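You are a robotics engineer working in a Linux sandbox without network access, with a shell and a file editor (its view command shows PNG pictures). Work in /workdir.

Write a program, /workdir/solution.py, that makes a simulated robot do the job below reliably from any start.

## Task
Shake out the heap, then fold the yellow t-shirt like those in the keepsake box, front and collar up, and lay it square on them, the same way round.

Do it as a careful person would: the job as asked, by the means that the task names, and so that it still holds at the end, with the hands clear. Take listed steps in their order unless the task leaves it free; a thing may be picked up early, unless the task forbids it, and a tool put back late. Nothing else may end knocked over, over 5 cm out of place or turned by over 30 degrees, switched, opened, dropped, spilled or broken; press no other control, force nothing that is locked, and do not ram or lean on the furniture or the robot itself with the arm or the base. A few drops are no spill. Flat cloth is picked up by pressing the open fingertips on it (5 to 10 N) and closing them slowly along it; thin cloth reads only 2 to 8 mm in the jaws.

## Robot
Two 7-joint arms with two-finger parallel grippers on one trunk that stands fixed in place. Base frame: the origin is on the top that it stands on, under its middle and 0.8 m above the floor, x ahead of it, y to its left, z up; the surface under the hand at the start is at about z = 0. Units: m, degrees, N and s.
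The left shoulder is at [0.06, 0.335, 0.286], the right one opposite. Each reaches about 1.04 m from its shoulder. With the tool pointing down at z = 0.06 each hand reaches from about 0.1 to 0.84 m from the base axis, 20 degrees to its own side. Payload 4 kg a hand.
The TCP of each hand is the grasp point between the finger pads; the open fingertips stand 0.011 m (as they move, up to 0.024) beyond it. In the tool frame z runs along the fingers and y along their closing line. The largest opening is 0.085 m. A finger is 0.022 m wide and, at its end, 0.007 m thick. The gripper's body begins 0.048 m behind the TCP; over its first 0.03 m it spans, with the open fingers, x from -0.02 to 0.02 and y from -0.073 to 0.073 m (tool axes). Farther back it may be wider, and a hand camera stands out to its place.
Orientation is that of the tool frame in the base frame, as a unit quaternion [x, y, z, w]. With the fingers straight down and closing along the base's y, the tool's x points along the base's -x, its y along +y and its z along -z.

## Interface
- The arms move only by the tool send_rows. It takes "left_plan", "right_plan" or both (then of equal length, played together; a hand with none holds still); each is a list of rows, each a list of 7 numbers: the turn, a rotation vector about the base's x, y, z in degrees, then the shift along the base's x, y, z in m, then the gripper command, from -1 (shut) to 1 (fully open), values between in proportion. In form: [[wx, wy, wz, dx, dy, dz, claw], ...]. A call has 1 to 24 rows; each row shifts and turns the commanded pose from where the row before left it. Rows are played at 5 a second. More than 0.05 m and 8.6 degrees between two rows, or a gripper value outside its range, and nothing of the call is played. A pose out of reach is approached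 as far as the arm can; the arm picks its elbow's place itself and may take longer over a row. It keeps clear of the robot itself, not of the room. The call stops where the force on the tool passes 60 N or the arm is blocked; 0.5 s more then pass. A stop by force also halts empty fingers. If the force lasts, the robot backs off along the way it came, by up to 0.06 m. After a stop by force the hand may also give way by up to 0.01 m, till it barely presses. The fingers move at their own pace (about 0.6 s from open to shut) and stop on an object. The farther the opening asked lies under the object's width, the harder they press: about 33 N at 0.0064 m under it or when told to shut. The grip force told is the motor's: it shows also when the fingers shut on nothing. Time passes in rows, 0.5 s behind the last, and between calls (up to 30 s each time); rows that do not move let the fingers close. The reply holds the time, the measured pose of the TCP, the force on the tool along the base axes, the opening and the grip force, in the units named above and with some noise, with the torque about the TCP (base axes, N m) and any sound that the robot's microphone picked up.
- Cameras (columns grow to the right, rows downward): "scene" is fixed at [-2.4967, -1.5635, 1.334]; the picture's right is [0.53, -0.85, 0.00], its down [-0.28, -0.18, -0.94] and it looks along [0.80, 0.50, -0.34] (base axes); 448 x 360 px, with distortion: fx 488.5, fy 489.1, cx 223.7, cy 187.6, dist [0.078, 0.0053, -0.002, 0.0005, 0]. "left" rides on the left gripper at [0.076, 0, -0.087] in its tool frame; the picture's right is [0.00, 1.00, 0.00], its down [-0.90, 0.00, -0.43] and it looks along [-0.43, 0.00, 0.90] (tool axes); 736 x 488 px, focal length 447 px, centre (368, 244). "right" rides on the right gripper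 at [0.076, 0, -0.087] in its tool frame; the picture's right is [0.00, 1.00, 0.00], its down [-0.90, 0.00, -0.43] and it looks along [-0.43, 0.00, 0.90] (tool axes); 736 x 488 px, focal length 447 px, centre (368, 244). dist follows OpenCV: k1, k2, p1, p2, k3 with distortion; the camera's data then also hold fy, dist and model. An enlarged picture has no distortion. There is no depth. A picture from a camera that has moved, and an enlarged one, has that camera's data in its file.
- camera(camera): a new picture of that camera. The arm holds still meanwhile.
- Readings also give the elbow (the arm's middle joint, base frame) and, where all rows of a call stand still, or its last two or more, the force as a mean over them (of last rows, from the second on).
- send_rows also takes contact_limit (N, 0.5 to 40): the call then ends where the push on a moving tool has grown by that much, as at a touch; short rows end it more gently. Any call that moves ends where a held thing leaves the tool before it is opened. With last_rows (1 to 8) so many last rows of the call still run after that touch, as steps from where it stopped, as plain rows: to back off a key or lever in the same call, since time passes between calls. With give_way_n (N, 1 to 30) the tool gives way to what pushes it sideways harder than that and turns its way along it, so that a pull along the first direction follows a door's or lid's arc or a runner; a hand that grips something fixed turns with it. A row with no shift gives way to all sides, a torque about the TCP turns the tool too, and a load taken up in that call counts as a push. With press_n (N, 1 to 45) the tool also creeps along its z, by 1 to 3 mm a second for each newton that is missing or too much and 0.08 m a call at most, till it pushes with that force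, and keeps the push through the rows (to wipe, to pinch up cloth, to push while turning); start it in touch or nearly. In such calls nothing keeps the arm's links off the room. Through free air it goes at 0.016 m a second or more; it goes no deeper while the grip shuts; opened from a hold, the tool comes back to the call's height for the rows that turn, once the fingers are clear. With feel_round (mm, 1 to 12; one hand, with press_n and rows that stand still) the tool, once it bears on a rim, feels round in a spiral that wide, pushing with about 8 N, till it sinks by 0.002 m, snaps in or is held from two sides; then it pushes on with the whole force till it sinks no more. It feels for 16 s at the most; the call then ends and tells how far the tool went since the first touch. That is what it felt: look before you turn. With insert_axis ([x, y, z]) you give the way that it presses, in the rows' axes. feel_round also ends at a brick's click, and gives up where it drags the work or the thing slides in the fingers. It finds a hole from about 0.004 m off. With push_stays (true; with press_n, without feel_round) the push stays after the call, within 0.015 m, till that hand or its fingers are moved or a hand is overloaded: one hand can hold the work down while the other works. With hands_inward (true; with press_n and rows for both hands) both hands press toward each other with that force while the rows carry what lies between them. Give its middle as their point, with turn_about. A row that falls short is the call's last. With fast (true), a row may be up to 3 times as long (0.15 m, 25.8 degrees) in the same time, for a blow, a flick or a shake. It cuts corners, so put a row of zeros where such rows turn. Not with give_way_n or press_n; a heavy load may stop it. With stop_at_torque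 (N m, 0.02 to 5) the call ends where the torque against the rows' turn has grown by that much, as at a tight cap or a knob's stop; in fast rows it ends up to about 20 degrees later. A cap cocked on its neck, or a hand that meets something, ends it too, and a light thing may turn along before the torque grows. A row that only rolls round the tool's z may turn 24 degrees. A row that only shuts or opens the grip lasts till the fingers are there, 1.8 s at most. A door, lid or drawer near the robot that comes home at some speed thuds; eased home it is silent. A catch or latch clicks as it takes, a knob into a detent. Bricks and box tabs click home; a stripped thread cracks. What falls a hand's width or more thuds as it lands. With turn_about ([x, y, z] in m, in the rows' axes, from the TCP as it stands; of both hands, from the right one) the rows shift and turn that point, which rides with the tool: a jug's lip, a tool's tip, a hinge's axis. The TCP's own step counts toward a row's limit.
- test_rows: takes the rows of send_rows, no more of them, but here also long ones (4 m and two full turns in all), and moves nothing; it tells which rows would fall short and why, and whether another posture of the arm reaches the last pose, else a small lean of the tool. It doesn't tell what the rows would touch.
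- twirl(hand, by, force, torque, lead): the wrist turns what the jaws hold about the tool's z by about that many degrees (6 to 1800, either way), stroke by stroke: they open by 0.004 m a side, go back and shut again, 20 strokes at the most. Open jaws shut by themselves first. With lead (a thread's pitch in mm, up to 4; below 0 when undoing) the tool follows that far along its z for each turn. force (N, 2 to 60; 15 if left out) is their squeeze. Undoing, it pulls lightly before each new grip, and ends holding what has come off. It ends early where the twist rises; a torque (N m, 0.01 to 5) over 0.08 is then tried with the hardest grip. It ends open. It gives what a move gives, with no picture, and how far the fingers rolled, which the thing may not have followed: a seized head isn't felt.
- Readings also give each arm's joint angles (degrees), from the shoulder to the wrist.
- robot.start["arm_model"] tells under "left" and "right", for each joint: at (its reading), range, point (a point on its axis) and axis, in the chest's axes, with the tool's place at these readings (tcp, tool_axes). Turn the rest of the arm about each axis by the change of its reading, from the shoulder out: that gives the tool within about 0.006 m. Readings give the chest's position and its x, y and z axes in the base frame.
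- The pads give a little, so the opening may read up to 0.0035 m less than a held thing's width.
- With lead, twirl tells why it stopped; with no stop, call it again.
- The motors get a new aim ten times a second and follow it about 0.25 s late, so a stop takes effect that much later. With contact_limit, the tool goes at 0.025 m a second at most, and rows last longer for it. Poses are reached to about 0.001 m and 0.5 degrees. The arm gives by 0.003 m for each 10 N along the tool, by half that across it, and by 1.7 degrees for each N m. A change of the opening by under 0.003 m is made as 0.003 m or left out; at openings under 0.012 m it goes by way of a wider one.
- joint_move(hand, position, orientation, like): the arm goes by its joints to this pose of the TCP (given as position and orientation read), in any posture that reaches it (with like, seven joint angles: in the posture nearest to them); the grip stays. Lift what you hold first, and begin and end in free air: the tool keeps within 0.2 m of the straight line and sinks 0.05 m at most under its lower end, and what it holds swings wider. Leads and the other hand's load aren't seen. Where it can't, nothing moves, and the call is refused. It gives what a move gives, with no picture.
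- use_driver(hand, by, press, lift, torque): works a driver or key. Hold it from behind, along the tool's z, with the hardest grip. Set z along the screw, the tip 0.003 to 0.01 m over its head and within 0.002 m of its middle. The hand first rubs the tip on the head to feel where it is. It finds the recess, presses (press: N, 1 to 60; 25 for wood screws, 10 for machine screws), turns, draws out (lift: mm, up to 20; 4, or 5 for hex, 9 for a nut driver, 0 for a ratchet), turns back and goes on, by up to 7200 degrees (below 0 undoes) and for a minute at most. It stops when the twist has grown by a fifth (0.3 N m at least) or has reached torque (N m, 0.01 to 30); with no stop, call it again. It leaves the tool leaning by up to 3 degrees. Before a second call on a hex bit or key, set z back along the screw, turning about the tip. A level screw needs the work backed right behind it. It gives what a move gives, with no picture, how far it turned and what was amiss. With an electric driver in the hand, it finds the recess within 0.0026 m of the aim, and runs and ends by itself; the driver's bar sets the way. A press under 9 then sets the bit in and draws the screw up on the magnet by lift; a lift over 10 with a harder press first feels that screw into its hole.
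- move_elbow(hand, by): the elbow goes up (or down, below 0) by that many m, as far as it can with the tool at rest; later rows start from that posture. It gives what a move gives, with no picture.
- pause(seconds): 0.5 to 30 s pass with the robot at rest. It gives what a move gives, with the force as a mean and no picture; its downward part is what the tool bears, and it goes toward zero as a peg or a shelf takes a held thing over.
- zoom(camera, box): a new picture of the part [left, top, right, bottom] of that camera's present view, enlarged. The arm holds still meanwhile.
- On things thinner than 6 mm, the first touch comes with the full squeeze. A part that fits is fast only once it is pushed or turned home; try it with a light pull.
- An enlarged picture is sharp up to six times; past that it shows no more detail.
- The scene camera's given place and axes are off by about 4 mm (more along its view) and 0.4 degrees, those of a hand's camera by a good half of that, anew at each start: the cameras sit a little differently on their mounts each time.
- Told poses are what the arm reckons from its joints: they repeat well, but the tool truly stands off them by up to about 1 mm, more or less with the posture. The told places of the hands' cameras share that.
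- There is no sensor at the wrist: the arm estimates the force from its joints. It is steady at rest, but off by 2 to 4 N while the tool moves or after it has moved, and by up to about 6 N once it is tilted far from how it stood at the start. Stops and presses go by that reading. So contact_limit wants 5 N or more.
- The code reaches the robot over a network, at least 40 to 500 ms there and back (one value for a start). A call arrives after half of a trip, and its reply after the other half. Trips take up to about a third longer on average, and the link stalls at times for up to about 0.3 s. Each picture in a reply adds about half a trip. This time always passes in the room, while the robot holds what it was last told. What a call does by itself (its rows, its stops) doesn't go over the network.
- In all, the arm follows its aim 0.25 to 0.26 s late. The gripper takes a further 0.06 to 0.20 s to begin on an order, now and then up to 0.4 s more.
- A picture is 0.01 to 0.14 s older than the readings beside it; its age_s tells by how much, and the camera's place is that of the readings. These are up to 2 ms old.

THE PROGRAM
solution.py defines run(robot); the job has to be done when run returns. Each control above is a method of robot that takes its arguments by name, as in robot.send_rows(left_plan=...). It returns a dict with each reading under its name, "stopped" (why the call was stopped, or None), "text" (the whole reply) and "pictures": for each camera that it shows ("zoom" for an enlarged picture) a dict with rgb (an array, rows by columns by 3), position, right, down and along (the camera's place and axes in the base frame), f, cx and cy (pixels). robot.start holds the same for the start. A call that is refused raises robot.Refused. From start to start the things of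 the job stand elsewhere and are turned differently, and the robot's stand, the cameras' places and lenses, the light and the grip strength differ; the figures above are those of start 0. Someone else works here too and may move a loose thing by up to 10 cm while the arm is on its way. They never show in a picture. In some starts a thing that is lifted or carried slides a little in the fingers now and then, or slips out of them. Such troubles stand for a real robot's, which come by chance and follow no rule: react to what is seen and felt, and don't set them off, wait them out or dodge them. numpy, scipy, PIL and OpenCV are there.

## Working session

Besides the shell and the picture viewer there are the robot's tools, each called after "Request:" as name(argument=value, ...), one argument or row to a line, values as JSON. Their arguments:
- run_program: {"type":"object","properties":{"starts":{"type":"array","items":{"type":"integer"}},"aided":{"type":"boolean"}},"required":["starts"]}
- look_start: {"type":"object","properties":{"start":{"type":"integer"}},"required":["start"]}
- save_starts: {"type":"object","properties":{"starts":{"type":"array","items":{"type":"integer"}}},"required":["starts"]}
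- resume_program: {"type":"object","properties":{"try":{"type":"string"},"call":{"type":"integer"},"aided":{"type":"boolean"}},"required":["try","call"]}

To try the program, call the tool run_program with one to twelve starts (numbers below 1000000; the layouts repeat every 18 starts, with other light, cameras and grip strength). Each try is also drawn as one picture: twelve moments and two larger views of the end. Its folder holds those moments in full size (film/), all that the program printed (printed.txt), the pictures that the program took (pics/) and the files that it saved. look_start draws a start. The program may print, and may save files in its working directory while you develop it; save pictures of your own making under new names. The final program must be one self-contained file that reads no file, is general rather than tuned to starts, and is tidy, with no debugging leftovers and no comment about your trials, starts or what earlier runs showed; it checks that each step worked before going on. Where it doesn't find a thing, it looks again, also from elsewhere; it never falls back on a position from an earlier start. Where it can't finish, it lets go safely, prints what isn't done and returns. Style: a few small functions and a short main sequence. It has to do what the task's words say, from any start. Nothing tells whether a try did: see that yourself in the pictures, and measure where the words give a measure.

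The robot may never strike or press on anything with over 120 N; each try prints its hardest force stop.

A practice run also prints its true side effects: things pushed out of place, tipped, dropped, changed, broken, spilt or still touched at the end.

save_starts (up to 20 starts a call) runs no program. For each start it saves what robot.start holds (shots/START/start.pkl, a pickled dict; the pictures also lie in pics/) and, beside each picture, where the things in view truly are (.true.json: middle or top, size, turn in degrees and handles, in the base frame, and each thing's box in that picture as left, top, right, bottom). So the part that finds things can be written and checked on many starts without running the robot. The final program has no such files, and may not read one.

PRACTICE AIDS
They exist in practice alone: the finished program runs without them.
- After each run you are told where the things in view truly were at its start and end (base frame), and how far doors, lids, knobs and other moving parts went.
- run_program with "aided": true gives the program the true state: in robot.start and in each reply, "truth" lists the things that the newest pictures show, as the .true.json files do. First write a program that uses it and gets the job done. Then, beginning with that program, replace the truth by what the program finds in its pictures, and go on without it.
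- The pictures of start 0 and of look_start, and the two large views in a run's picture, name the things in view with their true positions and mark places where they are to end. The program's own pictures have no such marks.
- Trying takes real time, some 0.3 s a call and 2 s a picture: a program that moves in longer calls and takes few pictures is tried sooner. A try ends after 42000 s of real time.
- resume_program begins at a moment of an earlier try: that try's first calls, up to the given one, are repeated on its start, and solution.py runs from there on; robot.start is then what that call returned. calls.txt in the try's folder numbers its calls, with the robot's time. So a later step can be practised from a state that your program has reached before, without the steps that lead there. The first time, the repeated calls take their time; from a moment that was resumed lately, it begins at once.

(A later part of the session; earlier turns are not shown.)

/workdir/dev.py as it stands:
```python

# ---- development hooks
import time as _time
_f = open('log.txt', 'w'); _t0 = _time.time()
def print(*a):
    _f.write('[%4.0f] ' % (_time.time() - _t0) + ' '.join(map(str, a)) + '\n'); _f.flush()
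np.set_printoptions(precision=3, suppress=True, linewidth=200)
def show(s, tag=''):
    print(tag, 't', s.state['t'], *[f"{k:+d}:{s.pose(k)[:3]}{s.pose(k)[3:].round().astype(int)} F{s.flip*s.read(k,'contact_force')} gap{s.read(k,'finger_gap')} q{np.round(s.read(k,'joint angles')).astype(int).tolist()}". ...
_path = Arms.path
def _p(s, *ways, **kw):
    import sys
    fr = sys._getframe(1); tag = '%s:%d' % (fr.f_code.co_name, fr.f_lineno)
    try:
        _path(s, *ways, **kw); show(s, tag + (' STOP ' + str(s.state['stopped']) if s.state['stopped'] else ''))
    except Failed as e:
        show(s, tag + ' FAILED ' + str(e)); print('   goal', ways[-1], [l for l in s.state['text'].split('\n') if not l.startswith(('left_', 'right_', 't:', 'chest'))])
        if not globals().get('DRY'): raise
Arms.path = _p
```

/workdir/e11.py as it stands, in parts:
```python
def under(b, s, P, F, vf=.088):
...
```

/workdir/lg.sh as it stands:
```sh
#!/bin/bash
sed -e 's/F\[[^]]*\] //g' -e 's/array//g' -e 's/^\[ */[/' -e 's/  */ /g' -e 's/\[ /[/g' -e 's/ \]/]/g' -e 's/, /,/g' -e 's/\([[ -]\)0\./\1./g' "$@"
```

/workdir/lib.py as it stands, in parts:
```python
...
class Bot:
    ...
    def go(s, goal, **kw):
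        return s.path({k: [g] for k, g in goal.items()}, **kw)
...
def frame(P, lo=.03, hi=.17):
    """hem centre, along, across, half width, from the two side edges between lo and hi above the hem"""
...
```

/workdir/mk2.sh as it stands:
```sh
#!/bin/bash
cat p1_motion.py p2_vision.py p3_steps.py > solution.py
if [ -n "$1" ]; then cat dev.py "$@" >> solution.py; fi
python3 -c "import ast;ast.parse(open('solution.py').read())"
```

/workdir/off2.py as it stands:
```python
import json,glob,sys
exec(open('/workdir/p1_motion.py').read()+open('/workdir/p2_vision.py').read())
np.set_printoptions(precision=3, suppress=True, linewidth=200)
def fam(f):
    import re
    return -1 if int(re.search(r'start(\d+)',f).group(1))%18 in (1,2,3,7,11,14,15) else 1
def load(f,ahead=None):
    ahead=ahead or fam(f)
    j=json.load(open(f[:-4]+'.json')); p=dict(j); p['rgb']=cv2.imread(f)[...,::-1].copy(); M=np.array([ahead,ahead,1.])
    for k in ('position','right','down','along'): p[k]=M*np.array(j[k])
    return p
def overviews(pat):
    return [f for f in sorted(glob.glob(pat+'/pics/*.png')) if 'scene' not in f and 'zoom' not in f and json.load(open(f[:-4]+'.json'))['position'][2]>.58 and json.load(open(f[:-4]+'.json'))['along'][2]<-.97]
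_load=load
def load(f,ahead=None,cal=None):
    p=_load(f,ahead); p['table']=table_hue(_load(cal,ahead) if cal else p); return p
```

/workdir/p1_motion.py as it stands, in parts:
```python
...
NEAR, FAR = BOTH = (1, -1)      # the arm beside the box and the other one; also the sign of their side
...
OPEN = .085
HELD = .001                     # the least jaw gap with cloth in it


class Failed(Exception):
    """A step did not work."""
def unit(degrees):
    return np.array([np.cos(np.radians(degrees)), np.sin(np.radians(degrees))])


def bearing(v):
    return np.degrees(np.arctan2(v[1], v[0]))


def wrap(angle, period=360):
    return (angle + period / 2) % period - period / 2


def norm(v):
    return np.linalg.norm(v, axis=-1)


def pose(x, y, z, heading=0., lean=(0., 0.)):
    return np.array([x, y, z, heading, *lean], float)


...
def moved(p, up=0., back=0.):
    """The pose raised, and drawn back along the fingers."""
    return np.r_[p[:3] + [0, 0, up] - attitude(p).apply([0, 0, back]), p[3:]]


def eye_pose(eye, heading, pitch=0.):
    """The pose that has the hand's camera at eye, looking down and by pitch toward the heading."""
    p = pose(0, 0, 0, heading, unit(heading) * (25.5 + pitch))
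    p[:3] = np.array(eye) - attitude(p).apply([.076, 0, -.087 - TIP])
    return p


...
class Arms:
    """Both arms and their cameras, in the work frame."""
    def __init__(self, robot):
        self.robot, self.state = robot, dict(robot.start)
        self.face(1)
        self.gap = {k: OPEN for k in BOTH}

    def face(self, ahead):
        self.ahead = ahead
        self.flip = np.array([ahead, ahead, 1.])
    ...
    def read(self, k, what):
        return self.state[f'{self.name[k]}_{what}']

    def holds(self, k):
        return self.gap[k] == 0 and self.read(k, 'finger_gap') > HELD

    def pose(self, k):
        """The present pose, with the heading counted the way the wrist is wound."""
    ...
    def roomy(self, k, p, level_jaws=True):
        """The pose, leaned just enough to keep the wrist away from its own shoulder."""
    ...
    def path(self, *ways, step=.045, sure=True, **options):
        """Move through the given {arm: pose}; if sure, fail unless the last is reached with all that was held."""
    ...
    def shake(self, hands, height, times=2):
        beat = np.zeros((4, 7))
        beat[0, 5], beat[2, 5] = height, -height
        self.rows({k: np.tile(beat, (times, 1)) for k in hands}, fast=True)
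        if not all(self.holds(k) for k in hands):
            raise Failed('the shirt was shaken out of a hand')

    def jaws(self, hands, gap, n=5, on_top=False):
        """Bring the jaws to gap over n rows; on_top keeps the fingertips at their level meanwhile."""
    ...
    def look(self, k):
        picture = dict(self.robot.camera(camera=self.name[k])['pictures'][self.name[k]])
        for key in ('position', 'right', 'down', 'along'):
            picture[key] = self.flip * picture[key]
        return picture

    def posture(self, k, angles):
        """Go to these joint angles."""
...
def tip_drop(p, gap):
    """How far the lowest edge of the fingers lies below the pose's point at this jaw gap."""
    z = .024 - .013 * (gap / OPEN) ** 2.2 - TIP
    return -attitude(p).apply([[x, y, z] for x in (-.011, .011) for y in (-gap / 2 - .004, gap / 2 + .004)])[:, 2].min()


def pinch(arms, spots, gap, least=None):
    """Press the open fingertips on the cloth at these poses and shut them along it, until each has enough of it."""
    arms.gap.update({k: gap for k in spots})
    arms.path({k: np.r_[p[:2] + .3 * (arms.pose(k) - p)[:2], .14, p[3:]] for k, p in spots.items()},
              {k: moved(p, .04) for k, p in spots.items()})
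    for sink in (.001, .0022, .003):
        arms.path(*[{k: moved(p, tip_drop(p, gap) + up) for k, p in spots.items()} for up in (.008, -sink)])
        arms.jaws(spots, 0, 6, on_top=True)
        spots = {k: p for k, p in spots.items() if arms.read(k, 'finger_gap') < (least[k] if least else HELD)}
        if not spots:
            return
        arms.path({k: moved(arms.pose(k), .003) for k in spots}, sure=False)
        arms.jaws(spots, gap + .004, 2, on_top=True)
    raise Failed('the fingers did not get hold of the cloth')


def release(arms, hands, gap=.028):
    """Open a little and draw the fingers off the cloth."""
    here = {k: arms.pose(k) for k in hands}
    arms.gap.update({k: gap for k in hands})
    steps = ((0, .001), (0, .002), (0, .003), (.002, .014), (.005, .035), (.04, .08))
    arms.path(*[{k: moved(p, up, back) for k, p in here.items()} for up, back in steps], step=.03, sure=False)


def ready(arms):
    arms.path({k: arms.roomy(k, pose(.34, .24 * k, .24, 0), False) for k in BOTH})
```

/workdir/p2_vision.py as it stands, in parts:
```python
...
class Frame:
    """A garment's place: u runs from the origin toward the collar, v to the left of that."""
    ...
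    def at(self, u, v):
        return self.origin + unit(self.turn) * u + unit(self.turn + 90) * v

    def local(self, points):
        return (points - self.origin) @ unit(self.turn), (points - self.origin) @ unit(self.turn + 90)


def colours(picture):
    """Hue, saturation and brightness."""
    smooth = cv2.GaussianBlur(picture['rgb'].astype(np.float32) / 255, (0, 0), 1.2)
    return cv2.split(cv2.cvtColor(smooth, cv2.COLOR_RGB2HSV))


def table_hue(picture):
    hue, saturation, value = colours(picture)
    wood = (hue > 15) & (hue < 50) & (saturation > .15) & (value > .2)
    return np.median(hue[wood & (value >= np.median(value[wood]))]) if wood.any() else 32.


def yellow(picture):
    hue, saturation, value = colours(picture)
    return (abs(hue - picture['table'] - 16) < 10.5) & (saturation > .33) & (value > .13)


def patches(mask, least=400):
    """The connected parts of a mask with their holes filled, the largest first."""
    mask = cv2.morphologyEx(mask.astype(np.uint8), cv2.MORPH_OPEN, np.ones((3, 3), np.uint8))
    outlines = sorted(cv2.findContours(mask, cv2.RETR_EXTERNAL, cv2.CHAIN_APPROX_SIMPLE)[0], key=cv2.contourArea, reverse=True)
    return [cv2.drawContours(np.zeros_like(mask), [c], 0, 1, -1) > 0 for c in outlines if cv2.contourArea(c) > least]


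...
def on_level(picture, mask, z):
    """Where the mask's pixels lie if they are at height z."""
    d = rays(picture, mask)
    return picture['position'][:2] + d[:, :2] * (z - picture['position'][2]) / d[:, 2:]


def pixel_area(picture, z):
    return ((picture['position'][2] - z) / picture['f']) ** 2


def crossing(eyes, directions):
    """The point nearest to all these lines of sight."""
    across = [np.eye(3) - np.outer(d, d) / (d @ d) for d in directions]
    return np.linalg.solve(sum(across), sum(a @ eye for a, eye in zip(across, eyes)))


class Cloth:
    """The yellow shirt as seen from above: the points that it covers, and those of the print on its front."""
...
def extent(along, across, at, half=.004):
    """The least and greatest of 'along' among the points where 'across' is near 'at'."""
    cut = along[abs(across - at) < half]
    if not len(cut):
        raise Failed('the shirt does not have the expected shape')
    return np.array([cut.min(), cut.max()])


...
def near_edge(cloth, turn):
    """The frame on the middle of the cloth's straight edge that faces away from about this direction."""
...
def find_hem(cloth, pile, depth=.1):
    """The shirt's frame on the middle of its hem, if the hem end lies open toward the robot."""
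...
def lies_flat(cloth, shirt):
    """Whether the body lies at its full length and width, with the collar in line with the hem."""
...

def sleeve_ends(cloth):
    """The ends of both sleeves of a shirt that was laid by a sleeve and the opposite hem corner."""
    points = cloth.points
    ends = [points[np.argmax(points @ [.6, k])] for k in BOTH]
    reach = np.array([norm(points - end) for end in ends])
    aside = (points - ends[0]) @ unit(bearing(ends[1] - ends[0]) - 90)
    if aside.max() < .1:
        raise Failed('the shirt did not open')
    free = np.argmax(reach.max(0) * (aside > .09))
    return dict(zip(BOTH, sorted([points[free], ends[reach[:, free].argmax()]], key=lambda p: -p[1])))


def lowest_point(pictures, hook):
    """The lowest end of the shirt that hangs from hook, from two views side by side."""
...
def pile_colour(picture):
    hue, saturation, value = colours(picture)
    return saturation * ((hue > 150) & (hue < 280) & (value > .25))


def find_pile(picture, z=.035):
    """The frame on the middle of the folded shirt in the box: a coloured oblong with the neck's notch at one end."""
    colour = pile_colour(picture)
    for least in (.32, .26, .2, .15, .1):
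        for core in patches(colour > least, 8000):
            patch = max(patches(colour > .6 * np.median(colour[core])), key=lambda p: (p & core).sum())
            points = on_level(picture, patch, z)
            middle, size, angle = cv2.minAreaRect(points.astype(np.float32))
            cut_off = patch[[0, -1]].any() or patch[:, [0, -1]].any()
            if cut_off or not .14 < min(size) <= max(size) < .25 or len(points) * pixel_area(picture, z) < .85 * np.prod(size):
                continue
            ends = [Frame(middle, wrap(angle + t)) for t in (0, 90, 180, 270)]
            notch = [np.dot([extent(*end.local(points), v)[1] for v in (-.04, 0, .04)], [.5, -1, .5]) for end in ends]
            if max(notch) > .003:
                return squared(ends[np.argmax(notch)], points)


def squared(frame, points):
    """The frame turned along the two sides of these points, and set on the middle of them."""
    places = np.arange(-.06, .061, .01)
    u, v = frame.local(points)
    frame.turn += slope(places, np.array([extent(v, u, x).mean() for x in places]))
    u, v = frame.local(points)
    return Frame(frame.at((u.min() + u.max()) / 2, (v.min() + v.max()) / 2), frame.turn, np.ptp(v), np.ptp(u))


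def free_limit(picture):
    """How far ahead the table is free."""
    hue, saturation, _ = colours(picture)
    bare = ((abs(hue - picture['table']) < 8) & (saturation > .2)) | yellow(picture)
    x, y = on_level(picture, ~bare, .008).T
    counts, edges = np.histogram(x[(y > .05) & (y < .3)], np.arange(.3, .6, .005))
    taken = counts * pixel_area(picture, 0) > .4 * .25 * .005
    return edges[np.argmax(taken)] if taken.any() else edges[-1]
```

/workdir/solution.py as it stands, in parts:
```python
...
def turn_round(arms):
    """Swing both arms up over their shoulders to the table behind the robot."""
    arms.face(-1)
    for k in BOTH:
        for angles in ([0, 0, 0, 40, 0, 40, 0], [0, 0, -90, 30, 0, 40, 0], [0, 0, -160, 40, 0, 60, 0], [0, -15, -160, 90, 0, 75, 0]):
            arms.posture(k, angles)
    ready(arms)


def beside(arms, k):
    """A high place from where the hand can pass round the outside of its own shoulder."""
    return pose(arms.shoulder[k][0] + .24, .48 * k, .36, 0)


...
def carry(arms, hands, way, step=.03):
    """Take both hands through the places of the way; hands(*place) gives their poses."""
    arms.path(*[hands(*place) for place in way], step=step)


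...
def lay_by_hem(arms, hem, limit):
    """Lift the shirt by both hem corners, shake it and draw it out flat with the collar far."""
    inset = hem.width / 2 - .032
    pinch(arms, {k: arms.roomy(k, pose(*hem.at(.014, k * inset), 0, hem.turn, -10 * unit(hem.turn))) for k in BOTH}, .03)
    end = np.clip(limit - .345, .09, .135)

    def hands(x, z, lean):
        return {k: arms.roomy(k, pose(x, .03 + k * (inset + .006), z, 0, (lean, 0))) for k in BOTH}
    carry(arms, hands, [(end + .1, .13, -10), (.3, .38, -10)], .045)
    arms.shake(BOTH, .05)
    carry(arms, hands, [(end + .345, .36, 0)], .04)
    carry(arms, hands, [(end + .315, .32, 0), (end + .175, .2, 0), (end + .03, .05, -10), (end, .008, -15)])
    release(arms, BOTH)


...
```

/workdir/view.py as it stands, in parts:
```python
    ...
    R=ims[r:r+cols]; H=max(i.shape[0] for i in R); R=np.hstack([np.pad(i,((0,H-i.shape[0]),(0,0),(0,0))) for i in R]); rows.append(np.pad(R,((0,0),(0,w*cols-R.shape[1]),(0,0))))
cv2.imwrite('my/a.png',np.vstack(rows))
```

```bash
cd /workdir && grep -o "gap[0-9.-]*" runs/025_start11/log.txt runs/025_start16/log.txt -h | sort | uniq -c | sort -k2 | head -5 && python3 - <<'E'
s=open('p2_vision.py').read()
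i=s.index("def squared("); j=s.index("def free_limit")
s=s[:i]+s[j:]
s=s.replace("""                return squared(ends[np.argmax(notch)], points)
""","""                collar = ends[np.argmax(notch)]
                length, width = np.ptp(collar.local(points), axis=1)
                return Frame(middle, collar.turn, width, length, z)
""")
s=s.replace('''def sleeve_ends(cloth):''','''def inside(cloth, wish, radius=.03):
    """A point well within the cloth, near the wished one."""
    nearest = cloth.points[norm(cloth.points - wish).argmin()]
    return cloth.points[norm(cloth.points - nearest) < radius].mean(0)


def sleeve_ends(cloth):''')
s+='''

def fault(picture, pile):
    """What is wrong with the folded shirt on the pile, if anything."""
    cloth = Cloth(picture, pile.top + .012)
    if not cloth.front_up:
        return 'its front does not show'
    size = np.array([pile.length, pile.width]) + .008
    low, high = np.percentile(pile.local(cloth.points), [.1, 99.9], axis=1)
    beyond = np.r_[high - size / 2, -low - size / 2]
    uncovered = sum(p.sum() for p in patches(pile_colour(picture) > .22, 8000)) * pixel_area(picture, pile.top)
    if beyond.max() > .015 or beyond.min() < -.021 or uncovered > .2 * np.prod(size):
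        return 'it is not square on the pile'
    if abs(high - low - size).max() > .022 or cloth.area < .82 * np.prod(high - low):
        return 'it is not the shape of the others'
    across = pile.local(cloth.mark)[1]
    if abs(across.min() + across.max() - low[1] - high[1]) / 2 > .018:
        return 'its collar is not in the middle'
'''
open('p2_vision.py','w').write(s)

s=open('p1_motion.py').read()
s=s.replace("""        self.gap = {k: OPEN for k in BOTH}

    def face""","""        self.gap = {k: OPEN for k in BOTH}
        self.table_hue = {}

    def face""")
s=s.replace("""            picture[key] = self.flip * picture[key]
""","""            picture[key] = self.flip * picture[key]
        picture['table'] = self.table_hue.setdefault(self.name[k], table_hue(picture))
""")
s=s.replace('''def pinch(arms, spots, gap, least=None):
    """Press the open fingertips on the cloth at these poses and shut them along it, until each has enough of it."""
    arms.gap.update({k: gap for k in spots})
    arms.path({k: np.r_[p[:2] + .3 * (arms.pose(k) - p)[:2], .14, p[3:]] for k, p in spots.items()},
              {k: moved(p, .04) for k, p in spots.items()})
    for sink''','''def hover(arms, spots, gap):
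    """Bring the hands over these poses, the jaws at gap."""
    arms.gap.update({k: gap for k in spots})
    arms.path({k: np.r_[p[:2] + .3 * (arms.pose(k) - p)[:2], p[2] + .14, p[3:]] for k, p in spots.items()},
              {k: moved(p, .04) for k, p in spots.items()})


def pinch(arms, spots, least=None):
    """Press the open fingertips on the cloth at these poses and shut them along it, until each has enough of it."""
    gap = max(arms.gap[k] for k in spots)
    for sink''')
s=s.replace("arms.jaws(spots, gap + .004, 2, on_top=True)","arms.jaws(spots, gap, 2, on_top=True)")
open('p1_motion.py','w').write(s)
E
cat > p3_steps.py <<'E'


# ---------------------------------------------------------------- getting about and finding things

def beside(arms, k):
    """A high place from where the hand can pass round the outside of its own shoulder."""
    return pose(arms.shoulder[k][0] + .24, .48 * k, .36, 0)


def by_the_box(arms, place):
    return place[1] > .36 and place[0] < arms.shoulder[NEAR][0] + .23


def turn_round(arms):
    """Swing both arms up over their shoulders to the table behind the robot."""
    arms.face(-1)
    for k in BOTH:
        for angles in ([0, 0, 0, 40, 0, 40, 0], [0, 0, -90, 30, 0, 40, 0], [0, 0, -160, 40, 0, 60, 0], [0, -15, -160, 90, 0, 75, 0]):
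            arms.posture(k, angles)
    ready(arms)


def find_box(arms):
    """Look on both sides of the robot for the folded shirts, and turn so that they lie on the left."""
    arms.path({k: pose(.38, .33 * k, .33, 0) for k in BOTH}, {k: beside(arms, k) for k in BOTH})
    for x, y in ((0, .55), (.1, .62), (-.08, .65), (.16, .52)):
        arms.path({k: eye_pose([x, y * k, .5], 0) for k in BOTH}, sure=False)
        left, right = (find_pile(arms.look(k)) for k in BOTH)
        if left or right:
            break
    arms.path({k: beside(arms, k) for k in BOTH})
    ready(arms)
    if not (left or right):
        raise Failed('the folded shirts in the box were not found')
    pile = left or Frame(-right.origin, wrap(right.turn + 180), right.width, right.length)
    if abs(pile.turn) > 35:
        raise Failed('the collars in the box point a way that the hands cannot lay')
    if not left:
        turn_round(arms)
    return pile


def over_pile(pile, dx=0., dy=0.):
    return eye_pose([*(pile.origin + [dx - .04, dy + .03]), .45], 0)


def measure_pile(arms, pile):
    """The pile's present place and height, from two views."""
    arms.path({NEAR: beside(arms, NEAR)})
    eyes, seen = [], []
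    for offset in ((0, .08), (0, -.04), (.09, 0), (.09, .12), (-.06, .14), (-.06, .02)):
        arms.path({NEAR: over_pile(pile, *offset)}, sure=False)
        picture = arms.look(NEAR)
        found = find_pile(picture)
        if found:
            eyes.append(picture['position'])
            seen.append(found)
        if len(seen) == 2:
            break
    arms.path({NEAR: beside(arms, NEAR)})
    if len(seen) < 2:
        raise Failed('the folded shirts in the box are no longer in view')
    rim = crossing(eyes, [np.r_[s.origin, s.top] - eye for s, eye in zip(seen, eyes)])
    return Frame(rim[:2], *np.mean([[s.turn, s.width, s.length] for s in seen], axis=0), rim[2] + .012)


def overview(arms, y=.07):
    """Take the hands out of the way and look down on the work area."""
    arms.gap = {k: OPEN for k in BOTH}
    if by_the_box(arms, arms.pose(NEAR)):
        arms.path({NEAR: beside(arms, NEAR)})
    arms.path({FAR: eye_pose([.26, y, .62], 90), NEAR: pose(arms.shoulder[NEAR][0] + .3, .46, .23, 0)})
    return arms.look(FAR)


def find_shirt(arms, pile):
    """The yellow shirt, wherever it lies: in the work area, on the box, or out on the far side."""
    least = .4 * pile.width * pile.length
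    cloth = Cloth(overview(arms), .006)
    if cloth.area < least or cloth.points[:, 1].max() > .4:
        arms.path({NEAR: beside(arms, NEAR)}, {NEAR: over_pile(pile, .03, -.03)})
        cloth = max(cloth, Cloth(arms.look(NEAR), .05), key=lambda c: c.area)
    if cloth.area < least:
        cloth = Cloth(overview(arms, -.12), .006)
    if cloth.area < least:
        raise Failed('the yellow shirt was not found')
    return cloth


def carry(arms, hands, way, step=.03, **options):
    """Take both hands through the places of the way; hands(*place) gives their poses."""
    arms.path(*[hands(*place) for place in way], step=step, **options)


def put_down(arms):
    """Bring both hands back to the work area, and set down there whatever is still held."""
    keeper = next((k for k in BOTH if arms.holds(k)), None)
    release(arms, [k for k in BOTH if k != keeper], .05)
    for k in (FAR, NEAR):
        here = arms.pose(k)
        z, y = (.39, .15 * k) if k == keeper else (.3, .3 * k)
        way = [moved(here, max(0, z - here[2]))]
        if by_the_box(arms, here):
            way.append(np.r_[arms.shoulder[NEAR][0] + .25, .45, .39, here[3:]])
        way.append(arms.roomy(k, pose(.28 if k == keeper else .34, y, z, 0), False))
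        arms.path(*[{k: p} for p in way], sure=False)
    if keeper:
        arms.path({keeper: arms.roomy(keeper, pose(.24, .06 * keeper, .06, 0), False)}, sure=False)
        release(arms, [keeper], .05)


# ---------------------------------------------------------------- shaking out

def hook(arms, k, z):
    """Where one hand holds up the shirt for the other."""
    return arms.roomy(k, pose(.305, .03 - .02 * k, z, -75 * k, unit(-75 * k) * 60), False)


def side_view(k, x, y=.197):
    return pose(x, .03 + y * k, .25, -90 * k, (0, -90 * k))


def abreast(arms, span, heading, inward, y):
    """The poses of both hands holding the shirt stretched between them."""
    def hands(x, z, back=0., slack=0.):
        return {k: arms.roomy(k, pose(x, y + k * (span - slack) / 2, z, -heading * k, (-back, -inward * k)), False) for k in BOTH}
    return hands


def lay_away(arms, hands, drop, end, back, slack):
    """Lower the hanging shirt while drawing it away from the robot, and let go."""
    carry(arms, hands, [(end - drop + .02, drop + .012), (end - .55 * drop, .6 * drop - .018),
                        (end - .03, .042, back, slack), (end, .017, back, slack)], .035)
    release(arms, BOTH)


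def lift(arms, spot):
    """Pick the shirt up at this spot with the near hand, and shake it."""
    above = arms.roomy(NEAR, pose(*spot, .06, bearing(spot - arms.shoulder[NEAR][:2])))
    if by_the_box(arms, spot) != by_the_box(arms, arms.pose(NEAR)):
        arms.path({NEAR: beside(arms, NEAR)})
    arms.path({FAR: side_view(FAR, .45, max(.197, .25 - spot[1]))})
    hover(arms, {NEAR: above}, .05)
    arms.path({NEAR: moved(above, tip_drop(above, .05) - .062)}, contact_limit=8, sure=False)
    pinch(arms, {NEAR: moved(arms.pose(NEAR), -tip_drop(above, .05))})
    way = [above + [.04, 0, .1, 0, 0, 0]]
    if by_the_box(arms, spot):
        way = [moved(above, .32), beside(arms, NEAR) + [.03, 0, .1, 0, 35, 15]]
    arms.path(*[{NEAR: p} for p in way + [hook(arms, NEAR, .52)]])
    arms.shake([NEAR], .09)


def take_lowest(arms, k):
    """Take the lowest end of the hanging shirt with the free hand; return how far that is from the other hand."""
    for _ in range(3):
        arms.gap[k] = OPEN
        pictures = []
        for x in (.45, .32):
            arms.path({k: side_view(k, x)})
            pictures.append(arms.look(k))
        end = lowest_point(pictures, arms.pose(-k)[:3])
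        if norm((end - arms.pose(-k)[:3])[:2]) > .16 or end[2] > arms.pose(-k)[2] - .12:
            continue
        holder = moved(arms.pose(-k), .22 - end[2])
        grasp = arms.roomy(k, pose(end[0], end[1] - .02 * k, .228, -90 * k, (0, -90 * k)), False)
        arms.path({k: moved(grasp, back=.12), -k: holder}, {k: grasp, -k: holder})
        arms.jaws([k], 0, 4)
        if arms.holds(k):
            return norm((arms.pose(NEAR) - arms.pose(FAR))[:3])
    raise Failed('the lowest end of the shirt was not caught')


def open_by_corners(arms, limit, from_corner):
    """Pass the shirt from hand to hand by its lowest end till it is held by opposite corners, and lay it out."""
    span = take_lowest(arms, FAR)
    if not from_corner:
        arms.path(abreast(arms, .6 * span - .03, 60, 50, .03)(.3, .405))
        arms.jaws([NEAR], OPEN, 2)
        arms.path({NEAR: side_view(NEAR, .45), FAR: hook(arms, FAR, .63)})
        span = take_lowest(arms, NEAR)
    hands = abreast(arms, span - .035, 60, 50, .055)
    arms.path(hands(.26, .345))
    lay_away(arms, hands, .2, min(limit - .1, .4), 0, 0)


def open_by_sleeves(arms, cloth, limit):
    """Lift the shirt by both sleeves, shake it and lay it with the hem toward the robot."""
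    spots = {}
    for k, end in sleeve_ends(cloth).items():
        inward = bearing(inside(cloth, end, .04) - end)
        spots[k] = arms.roomy(k, pose(*(end + .014 * unit(inward)), 0, wrap(inward + 70 * k, 180) - 70 * k))
    hover(arms, spots, .04)
    pinch(arms, spots)
    hands = abreast(arms, norm((spots[NEAR] - spots[FAR])[:2]) - .027, 90, 35, .035)
    arms.path({k: moved(p, .1) for k, p in spots.items()}, hands(.28, .4, 0, .1))
    arms.shake(BOTH, .08)
    arms.path(hands(.28, .4))
    arms.shake(BOTH, .07, 1)
    lay_away(arms, hands, .25, min(limit - .1, .4), 20, .07)


def shake_out(arms, pile, limit, spot, from_corner=False):
    lift(arms, spot)
    open_by_corners(arms, limit, from_corner)
    open_by_sleeves(arms, find_shirt(arms, pile), limit)


def lay_by_hem(arms, cloth, shirt, limit):
    """Lift the shirt by both hem corners, shake it and draw it out flat with the collar far."""
    inset = shirt.width / 2 - .036
    u, v = shirt.local(cloth.points)
    spots = {k: arms.roomy(k, pose(*shirt.at(extent(u, v, k * inset)[0] + .017, k * inset), 0, shirt.turn, -10 * unit(shirt.turn)))
             for k in BOTH}
    ready(arms)
    hover(arms, spots, .03)
    pinch(arms, spots)
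    end = np.clip(limit - .36, .09, .135)

    def hands(x, z, lean):
        return {k: arms.roomy(k, pose(x, .03 + k * (inset + .006), z, 0, (lean, 0))) for k in BOTH}
    carry(arms, hands, [(end + .1, .13, -10), (.3, .38, -10)], .045)
    arms.shake(BOTH, .05)
    carry(arms, hands, [(end + .345, .36, 0)], .04)
    carry(arms, hands, [(end + .315, .32, 0), (end + .175, .2, 0), (end + .03, .05, -10), (end, .008, -15)])
    release(arms, BOTH)


# ---------------------------------------------------------------- folding

def fold_in_half(arms, cloth, shirt, pile, limit):
    """Lift the flat shirt at both side seams and lay it down again with its lower half underneath."""
    fold = shirt.length - pile.length + .007
    sides = extent(*shirt.local(cloth.points)[::-1], fold - .03)
    source = Frame(shirt.at(fold, sides.mean()), shirt.turn)
    target = Frame([min(limit - .215, .28), .06 if arms.ahead > 0 else .16], 0)

    def hands(frame, u, z, pull=.003):
        inset = np.ptp(sides) / 2 - .018 + pull
        return {k: arms.roomy(k, pose(*frame.at(u, k * inset), z, frame.turn - 90 * k), False) for k in BOTH}
    ready(arms)
    hover(arms, hands(source, 0, 0, 0), .03)
    pinch(arms, hands(source, 0, 0, 0))
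    carry(arms, hands, [(source, .02, .027), (source, .07, .1), (source, .12, .215), (target, .17, .215)], .035)
    carry(arms, hands, [(target, .17, .197), (target, .145, .162), (target, .05, .052), (target, .015, .023), (target, 0, .009)], .035)
    release(arms, BOTH)


def take_side_fold(arms, cloth, pile):
    """Pinch up the line of the far side fold through all layers; return the frame on its middle."""
    half = near_edge(cloth, 0)
    if not cloth.front_up or abs(half.length - pile.length - .005) > .02 or half.width < 1.5 * pile.width:
        raise Failed('the shirt did not fold in half neatly')
    line = np.ptp(half.local(cloth.mark)[1]) / 4 + half.local(cloth.mark)[1].min() / 2 + .002 - pile.width / 2
    ends = {NEAR: .014, FAR: extent(*half.local(cloth.points), line)[1] - .018}
    spots = {k: pose(*half.at(ends[k], line), 0, half.turn, 8 * k * unit(half.turn)) for k in BOTH}
    ready(arms)
    hover(arms, spots, .04)
    pinch(arms, spots, {NEAR: .004, FAR: .0056})
    middle = (ends[NEAR] + ends[FAR]) / 2
    return Frame(half.at(middle, line), half.turn, length=ends[FAR] - ends[NEAR]), middle - half.length / 2


def lay_on_pile(arms, ridge, offset, pile):
    """Carry the shirt round to the pile and lay it there in an S, which folds both sides under."""
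    edge, span = pile.width / 2, ridge.length + .005

    def hands(at, z, turn, toward, lean):
        near = pose(*(at - unit(turn) * span / 2), z, turn, unit(turn) * 8)
        while norm(moved(near, back=.33)[:3] - arms.shoulder[NEAR]) < .275:
            near[4:] += unit(turn)
        far = pose(*(at + unit(turn) * span / 2 - unit(toward) * .004 * np.sin(np.radians(lean))), z, turn, unit(toward) * lean)
        return {NEAR: near, FAR: far}

    def over(v, z, toward, lean, u=0.):
        return pile.at(offset + .002 + u, v), pile.top + z, pile.turn, toward, lean
    column = arms.shoulder[NEAR][:2]
    carry(arms, hands, [(ridge.at(0, .012), .027, ridge.turn, 180, 8), (ridge.at(0, .03), .33, ridge.turn, 130, 30),
                        (column + [.27, -.05], .385, 0, 100, 60), (column + [.19, .15], .385, 0, 102, 75),
                        over(-.01, .335, 112, 75, .1), over(-.06, .315, 122, 75)], .045)
    carry(arms, hands, [over(-.04, .284, 120, 76), over(edge + .012, edge + .059, 108, 85)])
    carry(arms, hands, [over(edge - .011, edge + .055, 110, 82), over(.04, .11, 114, 76), over(-.025, .044, 122, 62),
                        over(.034 - edge, .025, 128, 55), over(.024 - edge, .015, 130, 52)], sure=False)
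    release(arms, BOTH)
    arms.gap = {k: OPEN for k in BOTH}
    arms.path({FAR: pose(column[0] + .26, .15, .25, 0, (0, 30)), NEAR: over_pile(pile)}, sure=False)


def fold(arms, cloth, shirt, pile, limit):
    """Fold the flat shirt and lay it on the pile; return what is wrong with it there, if anything."""
    fold_in_half(arms, cloth, shirt, pile, limit)
    pile = measure_pile(arms, pile)
    lay_on_pile(arms, *take_side_fold(arms, find_shirt(arms, pile), pile), pile)
    return fault(arms.look(NEAR), pile)


# ---------------------------------------------------------------- the job

def work(arms, pile):
    """Look at the shirt and do what it needs next, till it lies neatly on the pile."""
    limit = free_limit(overview(arms))
    hem_lays, amiss = None, None
    while arms.state['t'] < 900:
        try:
            cloth = find_shirt(arms, pile)
            shirt = None if hem_lays is None else find_hem(cloth, pile)
            if shirt and hem_lays and lies_flat(cloth, shirt):
                hem_lays = 0
                if not cloth.front_up:
                    shake_out(arms, pile, limit, inside(cloth, shirt.at(.78 * shirt.length, -shirt.width)), True)
                    continue
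                amiss = fold(arms, cloth, shirt, pile, limit)
                if not amiss:
                    return
                print('Doing it again, because', amiss)
            elif shirt and hem_lays < 3:
                hem_lays += 1
                lay_by_hem(arms, cloth, shirt, limit)
            else:
                hem_lays = 0
                shake_out(arms, pile, limit, inside(cloth, cloth.points.mean(0) + [.05, 0]))
        except Failed as why:
            amiss = str(why)
            print('Trying again, because', amiss)
            put_down(arms)
    raise Failed(amiss or 'the shirt would not lie flat')


def run(robot):
    arms = Arms(robot)
    try:
        work(arms, find_box(arms))
        print('The yellow t-shirt lies folded on the pile.')
    except (Failed, robot.Refused) as why:
        print('Not done: the yellow t-shirt is not neatly folded on the pile, because', why)
        put_down(arms)
E
cat >> dev.py <<'E'
_look = Arms.look
def _l(s, k):
    p = _look(s, k)
    if p['position'][2] > .58 or (k == NEAR and p['position'][1] > .45 and p['along'][2] < -.97):
        X, Y = np.meshgrid(np.arange(0, .56, .002), np.arange(0, .56, .002)); z = .005
        if p['position'][2] > .58: X = X - .02; Y = Y - .22
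        else: X = X * .6 + p['position'][0] - .13; Y = Y * .6 + p['position'][1] - .2; z = .055
        d = np.dstack([X, Y, X * 0 + z]) - p['position']; w = d @ p['along']
        im = cv2.remap(p['rgb'], (p['cx'] + p['f'] * (d @ p['right']) / w).astype(np.float32), (p['cy'] + p['f'] * (d @ p['down']) / w).astype(np.float32), cv2.INTER_LINEAR)
        if yellow(dict(p, rgb=im)).sum() > 2000: cv2.imwrite('top%04d.png' % s.state['t'], im[::-1, :, ::-1])
    return p
Arms.look = _l
def _trace(name, fmt):
    f = globals()[name]
    def g(*a, **k):
        r = f(*a, **k); print('>>', name, fmt(r)); return r
    globals()[name] = g
_fr = lambda r: r and np.r_[r.origin, r.turn, r.width, r.length, r.top]
for _n in ('find_hem', 'measure_pile', 'find_box', 'near_edge'): _trace(_n, _fr)
for _n in ('lies_flat', 'fault', 'take_lowest', 'lowest_point', 'free_limit', 'sleeve_ends', 'inside'): _trace(_n, lambda r: r)
_jaws = Arms.jaws
def _j(s, hands, gap, *a, **k):
    _jaws(s, hands, gap, *a, **k); print('>> jaws', gap, [(h, s.read(h, 'finger_gap'), s.read(h, 'contact_force')[2]) for h in hands], s.state['stopped'])
Arms.jaws = _j
E
echo > d0.py; ./mk2.sh d0.py && python3 - <<'E'
exec(open('/workdir/off2.py').read())
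p=load('runs/023_start9/pics/107_left.png',cal='runs/008_start9/pics/000_left.png'); pile=Frame((.029,.526),1,.171,.19,.045); print(fault(p,pile))
c=Cloth(p,.057); low,high=np.percentile(pile.local(c.points),[.1,99.9],axis=1); a=pile.local(c.mark)[1]; print(low,high,c.area/np.prod(high-low),(a.min()+a.max())/2)
E
python3 -m pyflakes solution.py 2>&1 | head; grep -c . solution.py
```

```text
    116 gap0.0
     48 gap0.028
     48 gap0.0281
     42 gap0.0851
     44 gap0.0853
it is not square on the pile
[-0.11  -0.108] [0.11  0.094] 0.7766718020633293 -0.011095882170979947
python3.13: No module named pyflakes
636
```

```bash
cd /workdir && python3 - <<'E'
exec(open('/workdir/off2.py').read())
p=load('runs/023_start9/pics/107_left.png',cal='runs/008_start9/pics/000_left.png'); h,s,v=colours(p)
m=patches(yellow(p))[0]; im=p['rgb'][...,::-1].copy(); cv2.drawContours(im,cv2.findContours(m.astype(np.uint8),0,1)[0],-1,(0,0,255),1)
J=lambda a:cv2.applyColorMap(np.clip(a,0,255).astype(np.uint8),cv2.COLORMAP_JET)
o=np.hstack([x[80:400,260:560] for x in (im,J(s*350),J(s*v*400))]); cv2.imwrite('my/a.png',cv2.resize(o,None,fx=1.4,fy=1.4)); print(np.median(s[m]),np.median(v[m]))
E
```

```text
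0.6095909 0.871901
```

View /workdir/my/a.png

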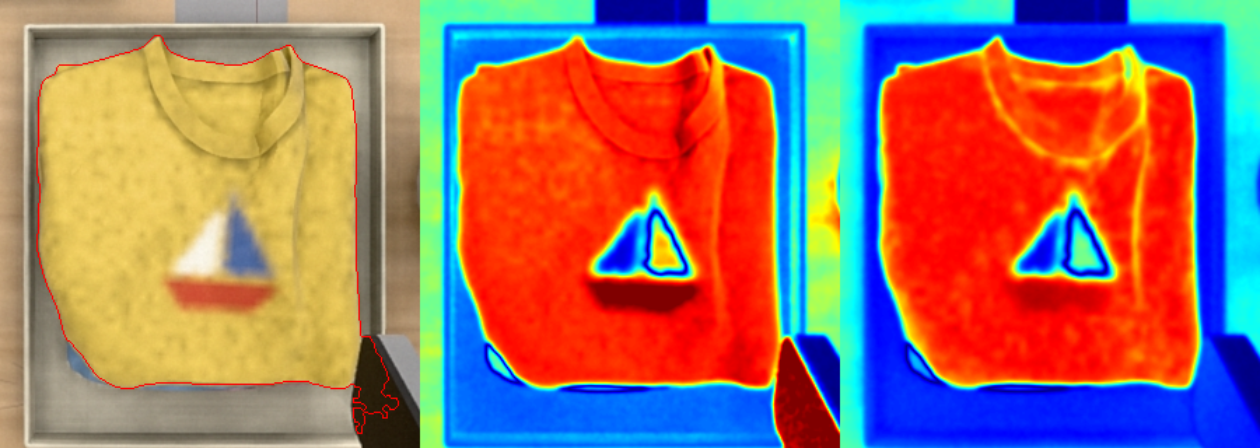

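```bash
cd /workdir && python3 - <<'E'
s=open('p2_vision.py').read()
s=s.replace("(saturation > .33) & (value > .13)","(saturation > .33) & (value > .24)")
open('p2_vision.py','w').write(s)
s=open('p1_motion.py').read()
s=s[:s.index("\n\ndef ready(arms)")]
s=s.replace("""HELD = .001                     # the least jaw gap with cloth in it
""","""HELD = .001                     # the least jaw gap with cloth in it
PATIENCE = 900                  # no step is begun later than this many seconds
""")
open('p1_motion.py','w').write(s)
s=open('p3_steps.py').read()
s=s.replace('''def turn_round(arms):''','''def leave_box(arms):
    if by_the_box(arms, arms.pose(NEAR)):
        arms.path({NEAR: beside(arms, NEAR)})


def ready(arms):
    leave_box(arms)
    arms.path({k: arms.roomy(k, pose(.34, .24 * k, .24, 0), False) for k in BOTH})


def turn_round(arms):''')
s=s.replace("""    if by_the_box(arms, arms.pose(NEAR)):
        arms.path({NEAR: beside(arms, NEAR)})
    arms.path({FAR: eye_pose""","""    leave_box(arms)
    arms.path({FAR: eye_pose""")
s=s.replace("< 900:","< PATIENCE:").replace("offset + .002 + u","offset - .002 + u")
s=s.replace("""    hover(arms, spots, .04)
    pinch(arms, spots)
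    hands = abreast""","""    leave_box(arms)
    hover(arms, spots, .04)
    pinch(arms, spots)
    hands = abreast""")
open('p3_steps.py','w').write(s)
E
echo "PATIENCE = 270" > d0.py; ./mk2.sh d0.py && python3 - <<'E'
exec(open('/workdir/off2.py').read())
p=load('runs/023_start9/pics/107_left.png',cal='runs/008_start9/pics/000_left.png'); pile=Frame((.029,.526),1,.171,.19,.045); print(fault(p,pile))
c=Cloth(p,.057); low,high=np.percentile(pile.local(c.points),[.1,99.9],axis=1); a=pile.local(c.mark)[1]; print(low,high,c.area/np.prod(high-low),(a.min()+a.max())/2)
o=[]
for f in sorted(glob.glob('runs/00[78]*/pics/*.png')):
    j=json.load(open(f[:-4]+'.json'))
    if 'scene' in f or abs(j['position'][2]-.326)>.012 or j['along'][2]<-.6: continue
    p=load(f,cal=f[:f.rindex('/')]+'/000_'+f.split('_')[-1]); m=patches(yellow(p)); o.append(int(np.nonzero(m[0])[0].max()))
print(o)
import dis,builtins
ns={}; exec(open('/workdir/p1_motion.py').read()+open('/workdir/p2_vision.py').read()+open('/workdir/p3_steps.py').read(),ns)
def names(c):
    for i in dis.get_instructions(c):
        if i.opname=='LOAD_GLOBAL': yield i.argval
    for k in c.co_consts:
        if hasattr(k,'co_code'): yield from names(k)
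print('undefined',{n for n in names(compile(open('/workdir/p1_motion.py').read()+open('/workdir/p2_vision.py').read()+open('/workdir/p3_steps.py').read(),'x','exec')) if n not in ns and not hasattr(builtins,n)})
E
tail -2 solution.py
```

```text
None
[-0.09  -0.091] [0.11  0.094] 0.912669415650836 -0.011095882170979947
[90, 90, 202, 204, 103, 101, 214, 209, 98, 99, 187, 184, 128, 132, 213, 215, 155, 159, 193, 192, 487, 113, 112, 199, 198, 487, 95, 96, 205, 205, 155, 157, 196, 195, 135, 138, 192, 194, 100, 99, 202, 205]
undefined set()
Arms.jaws = _j
PATIENCE = 270
```

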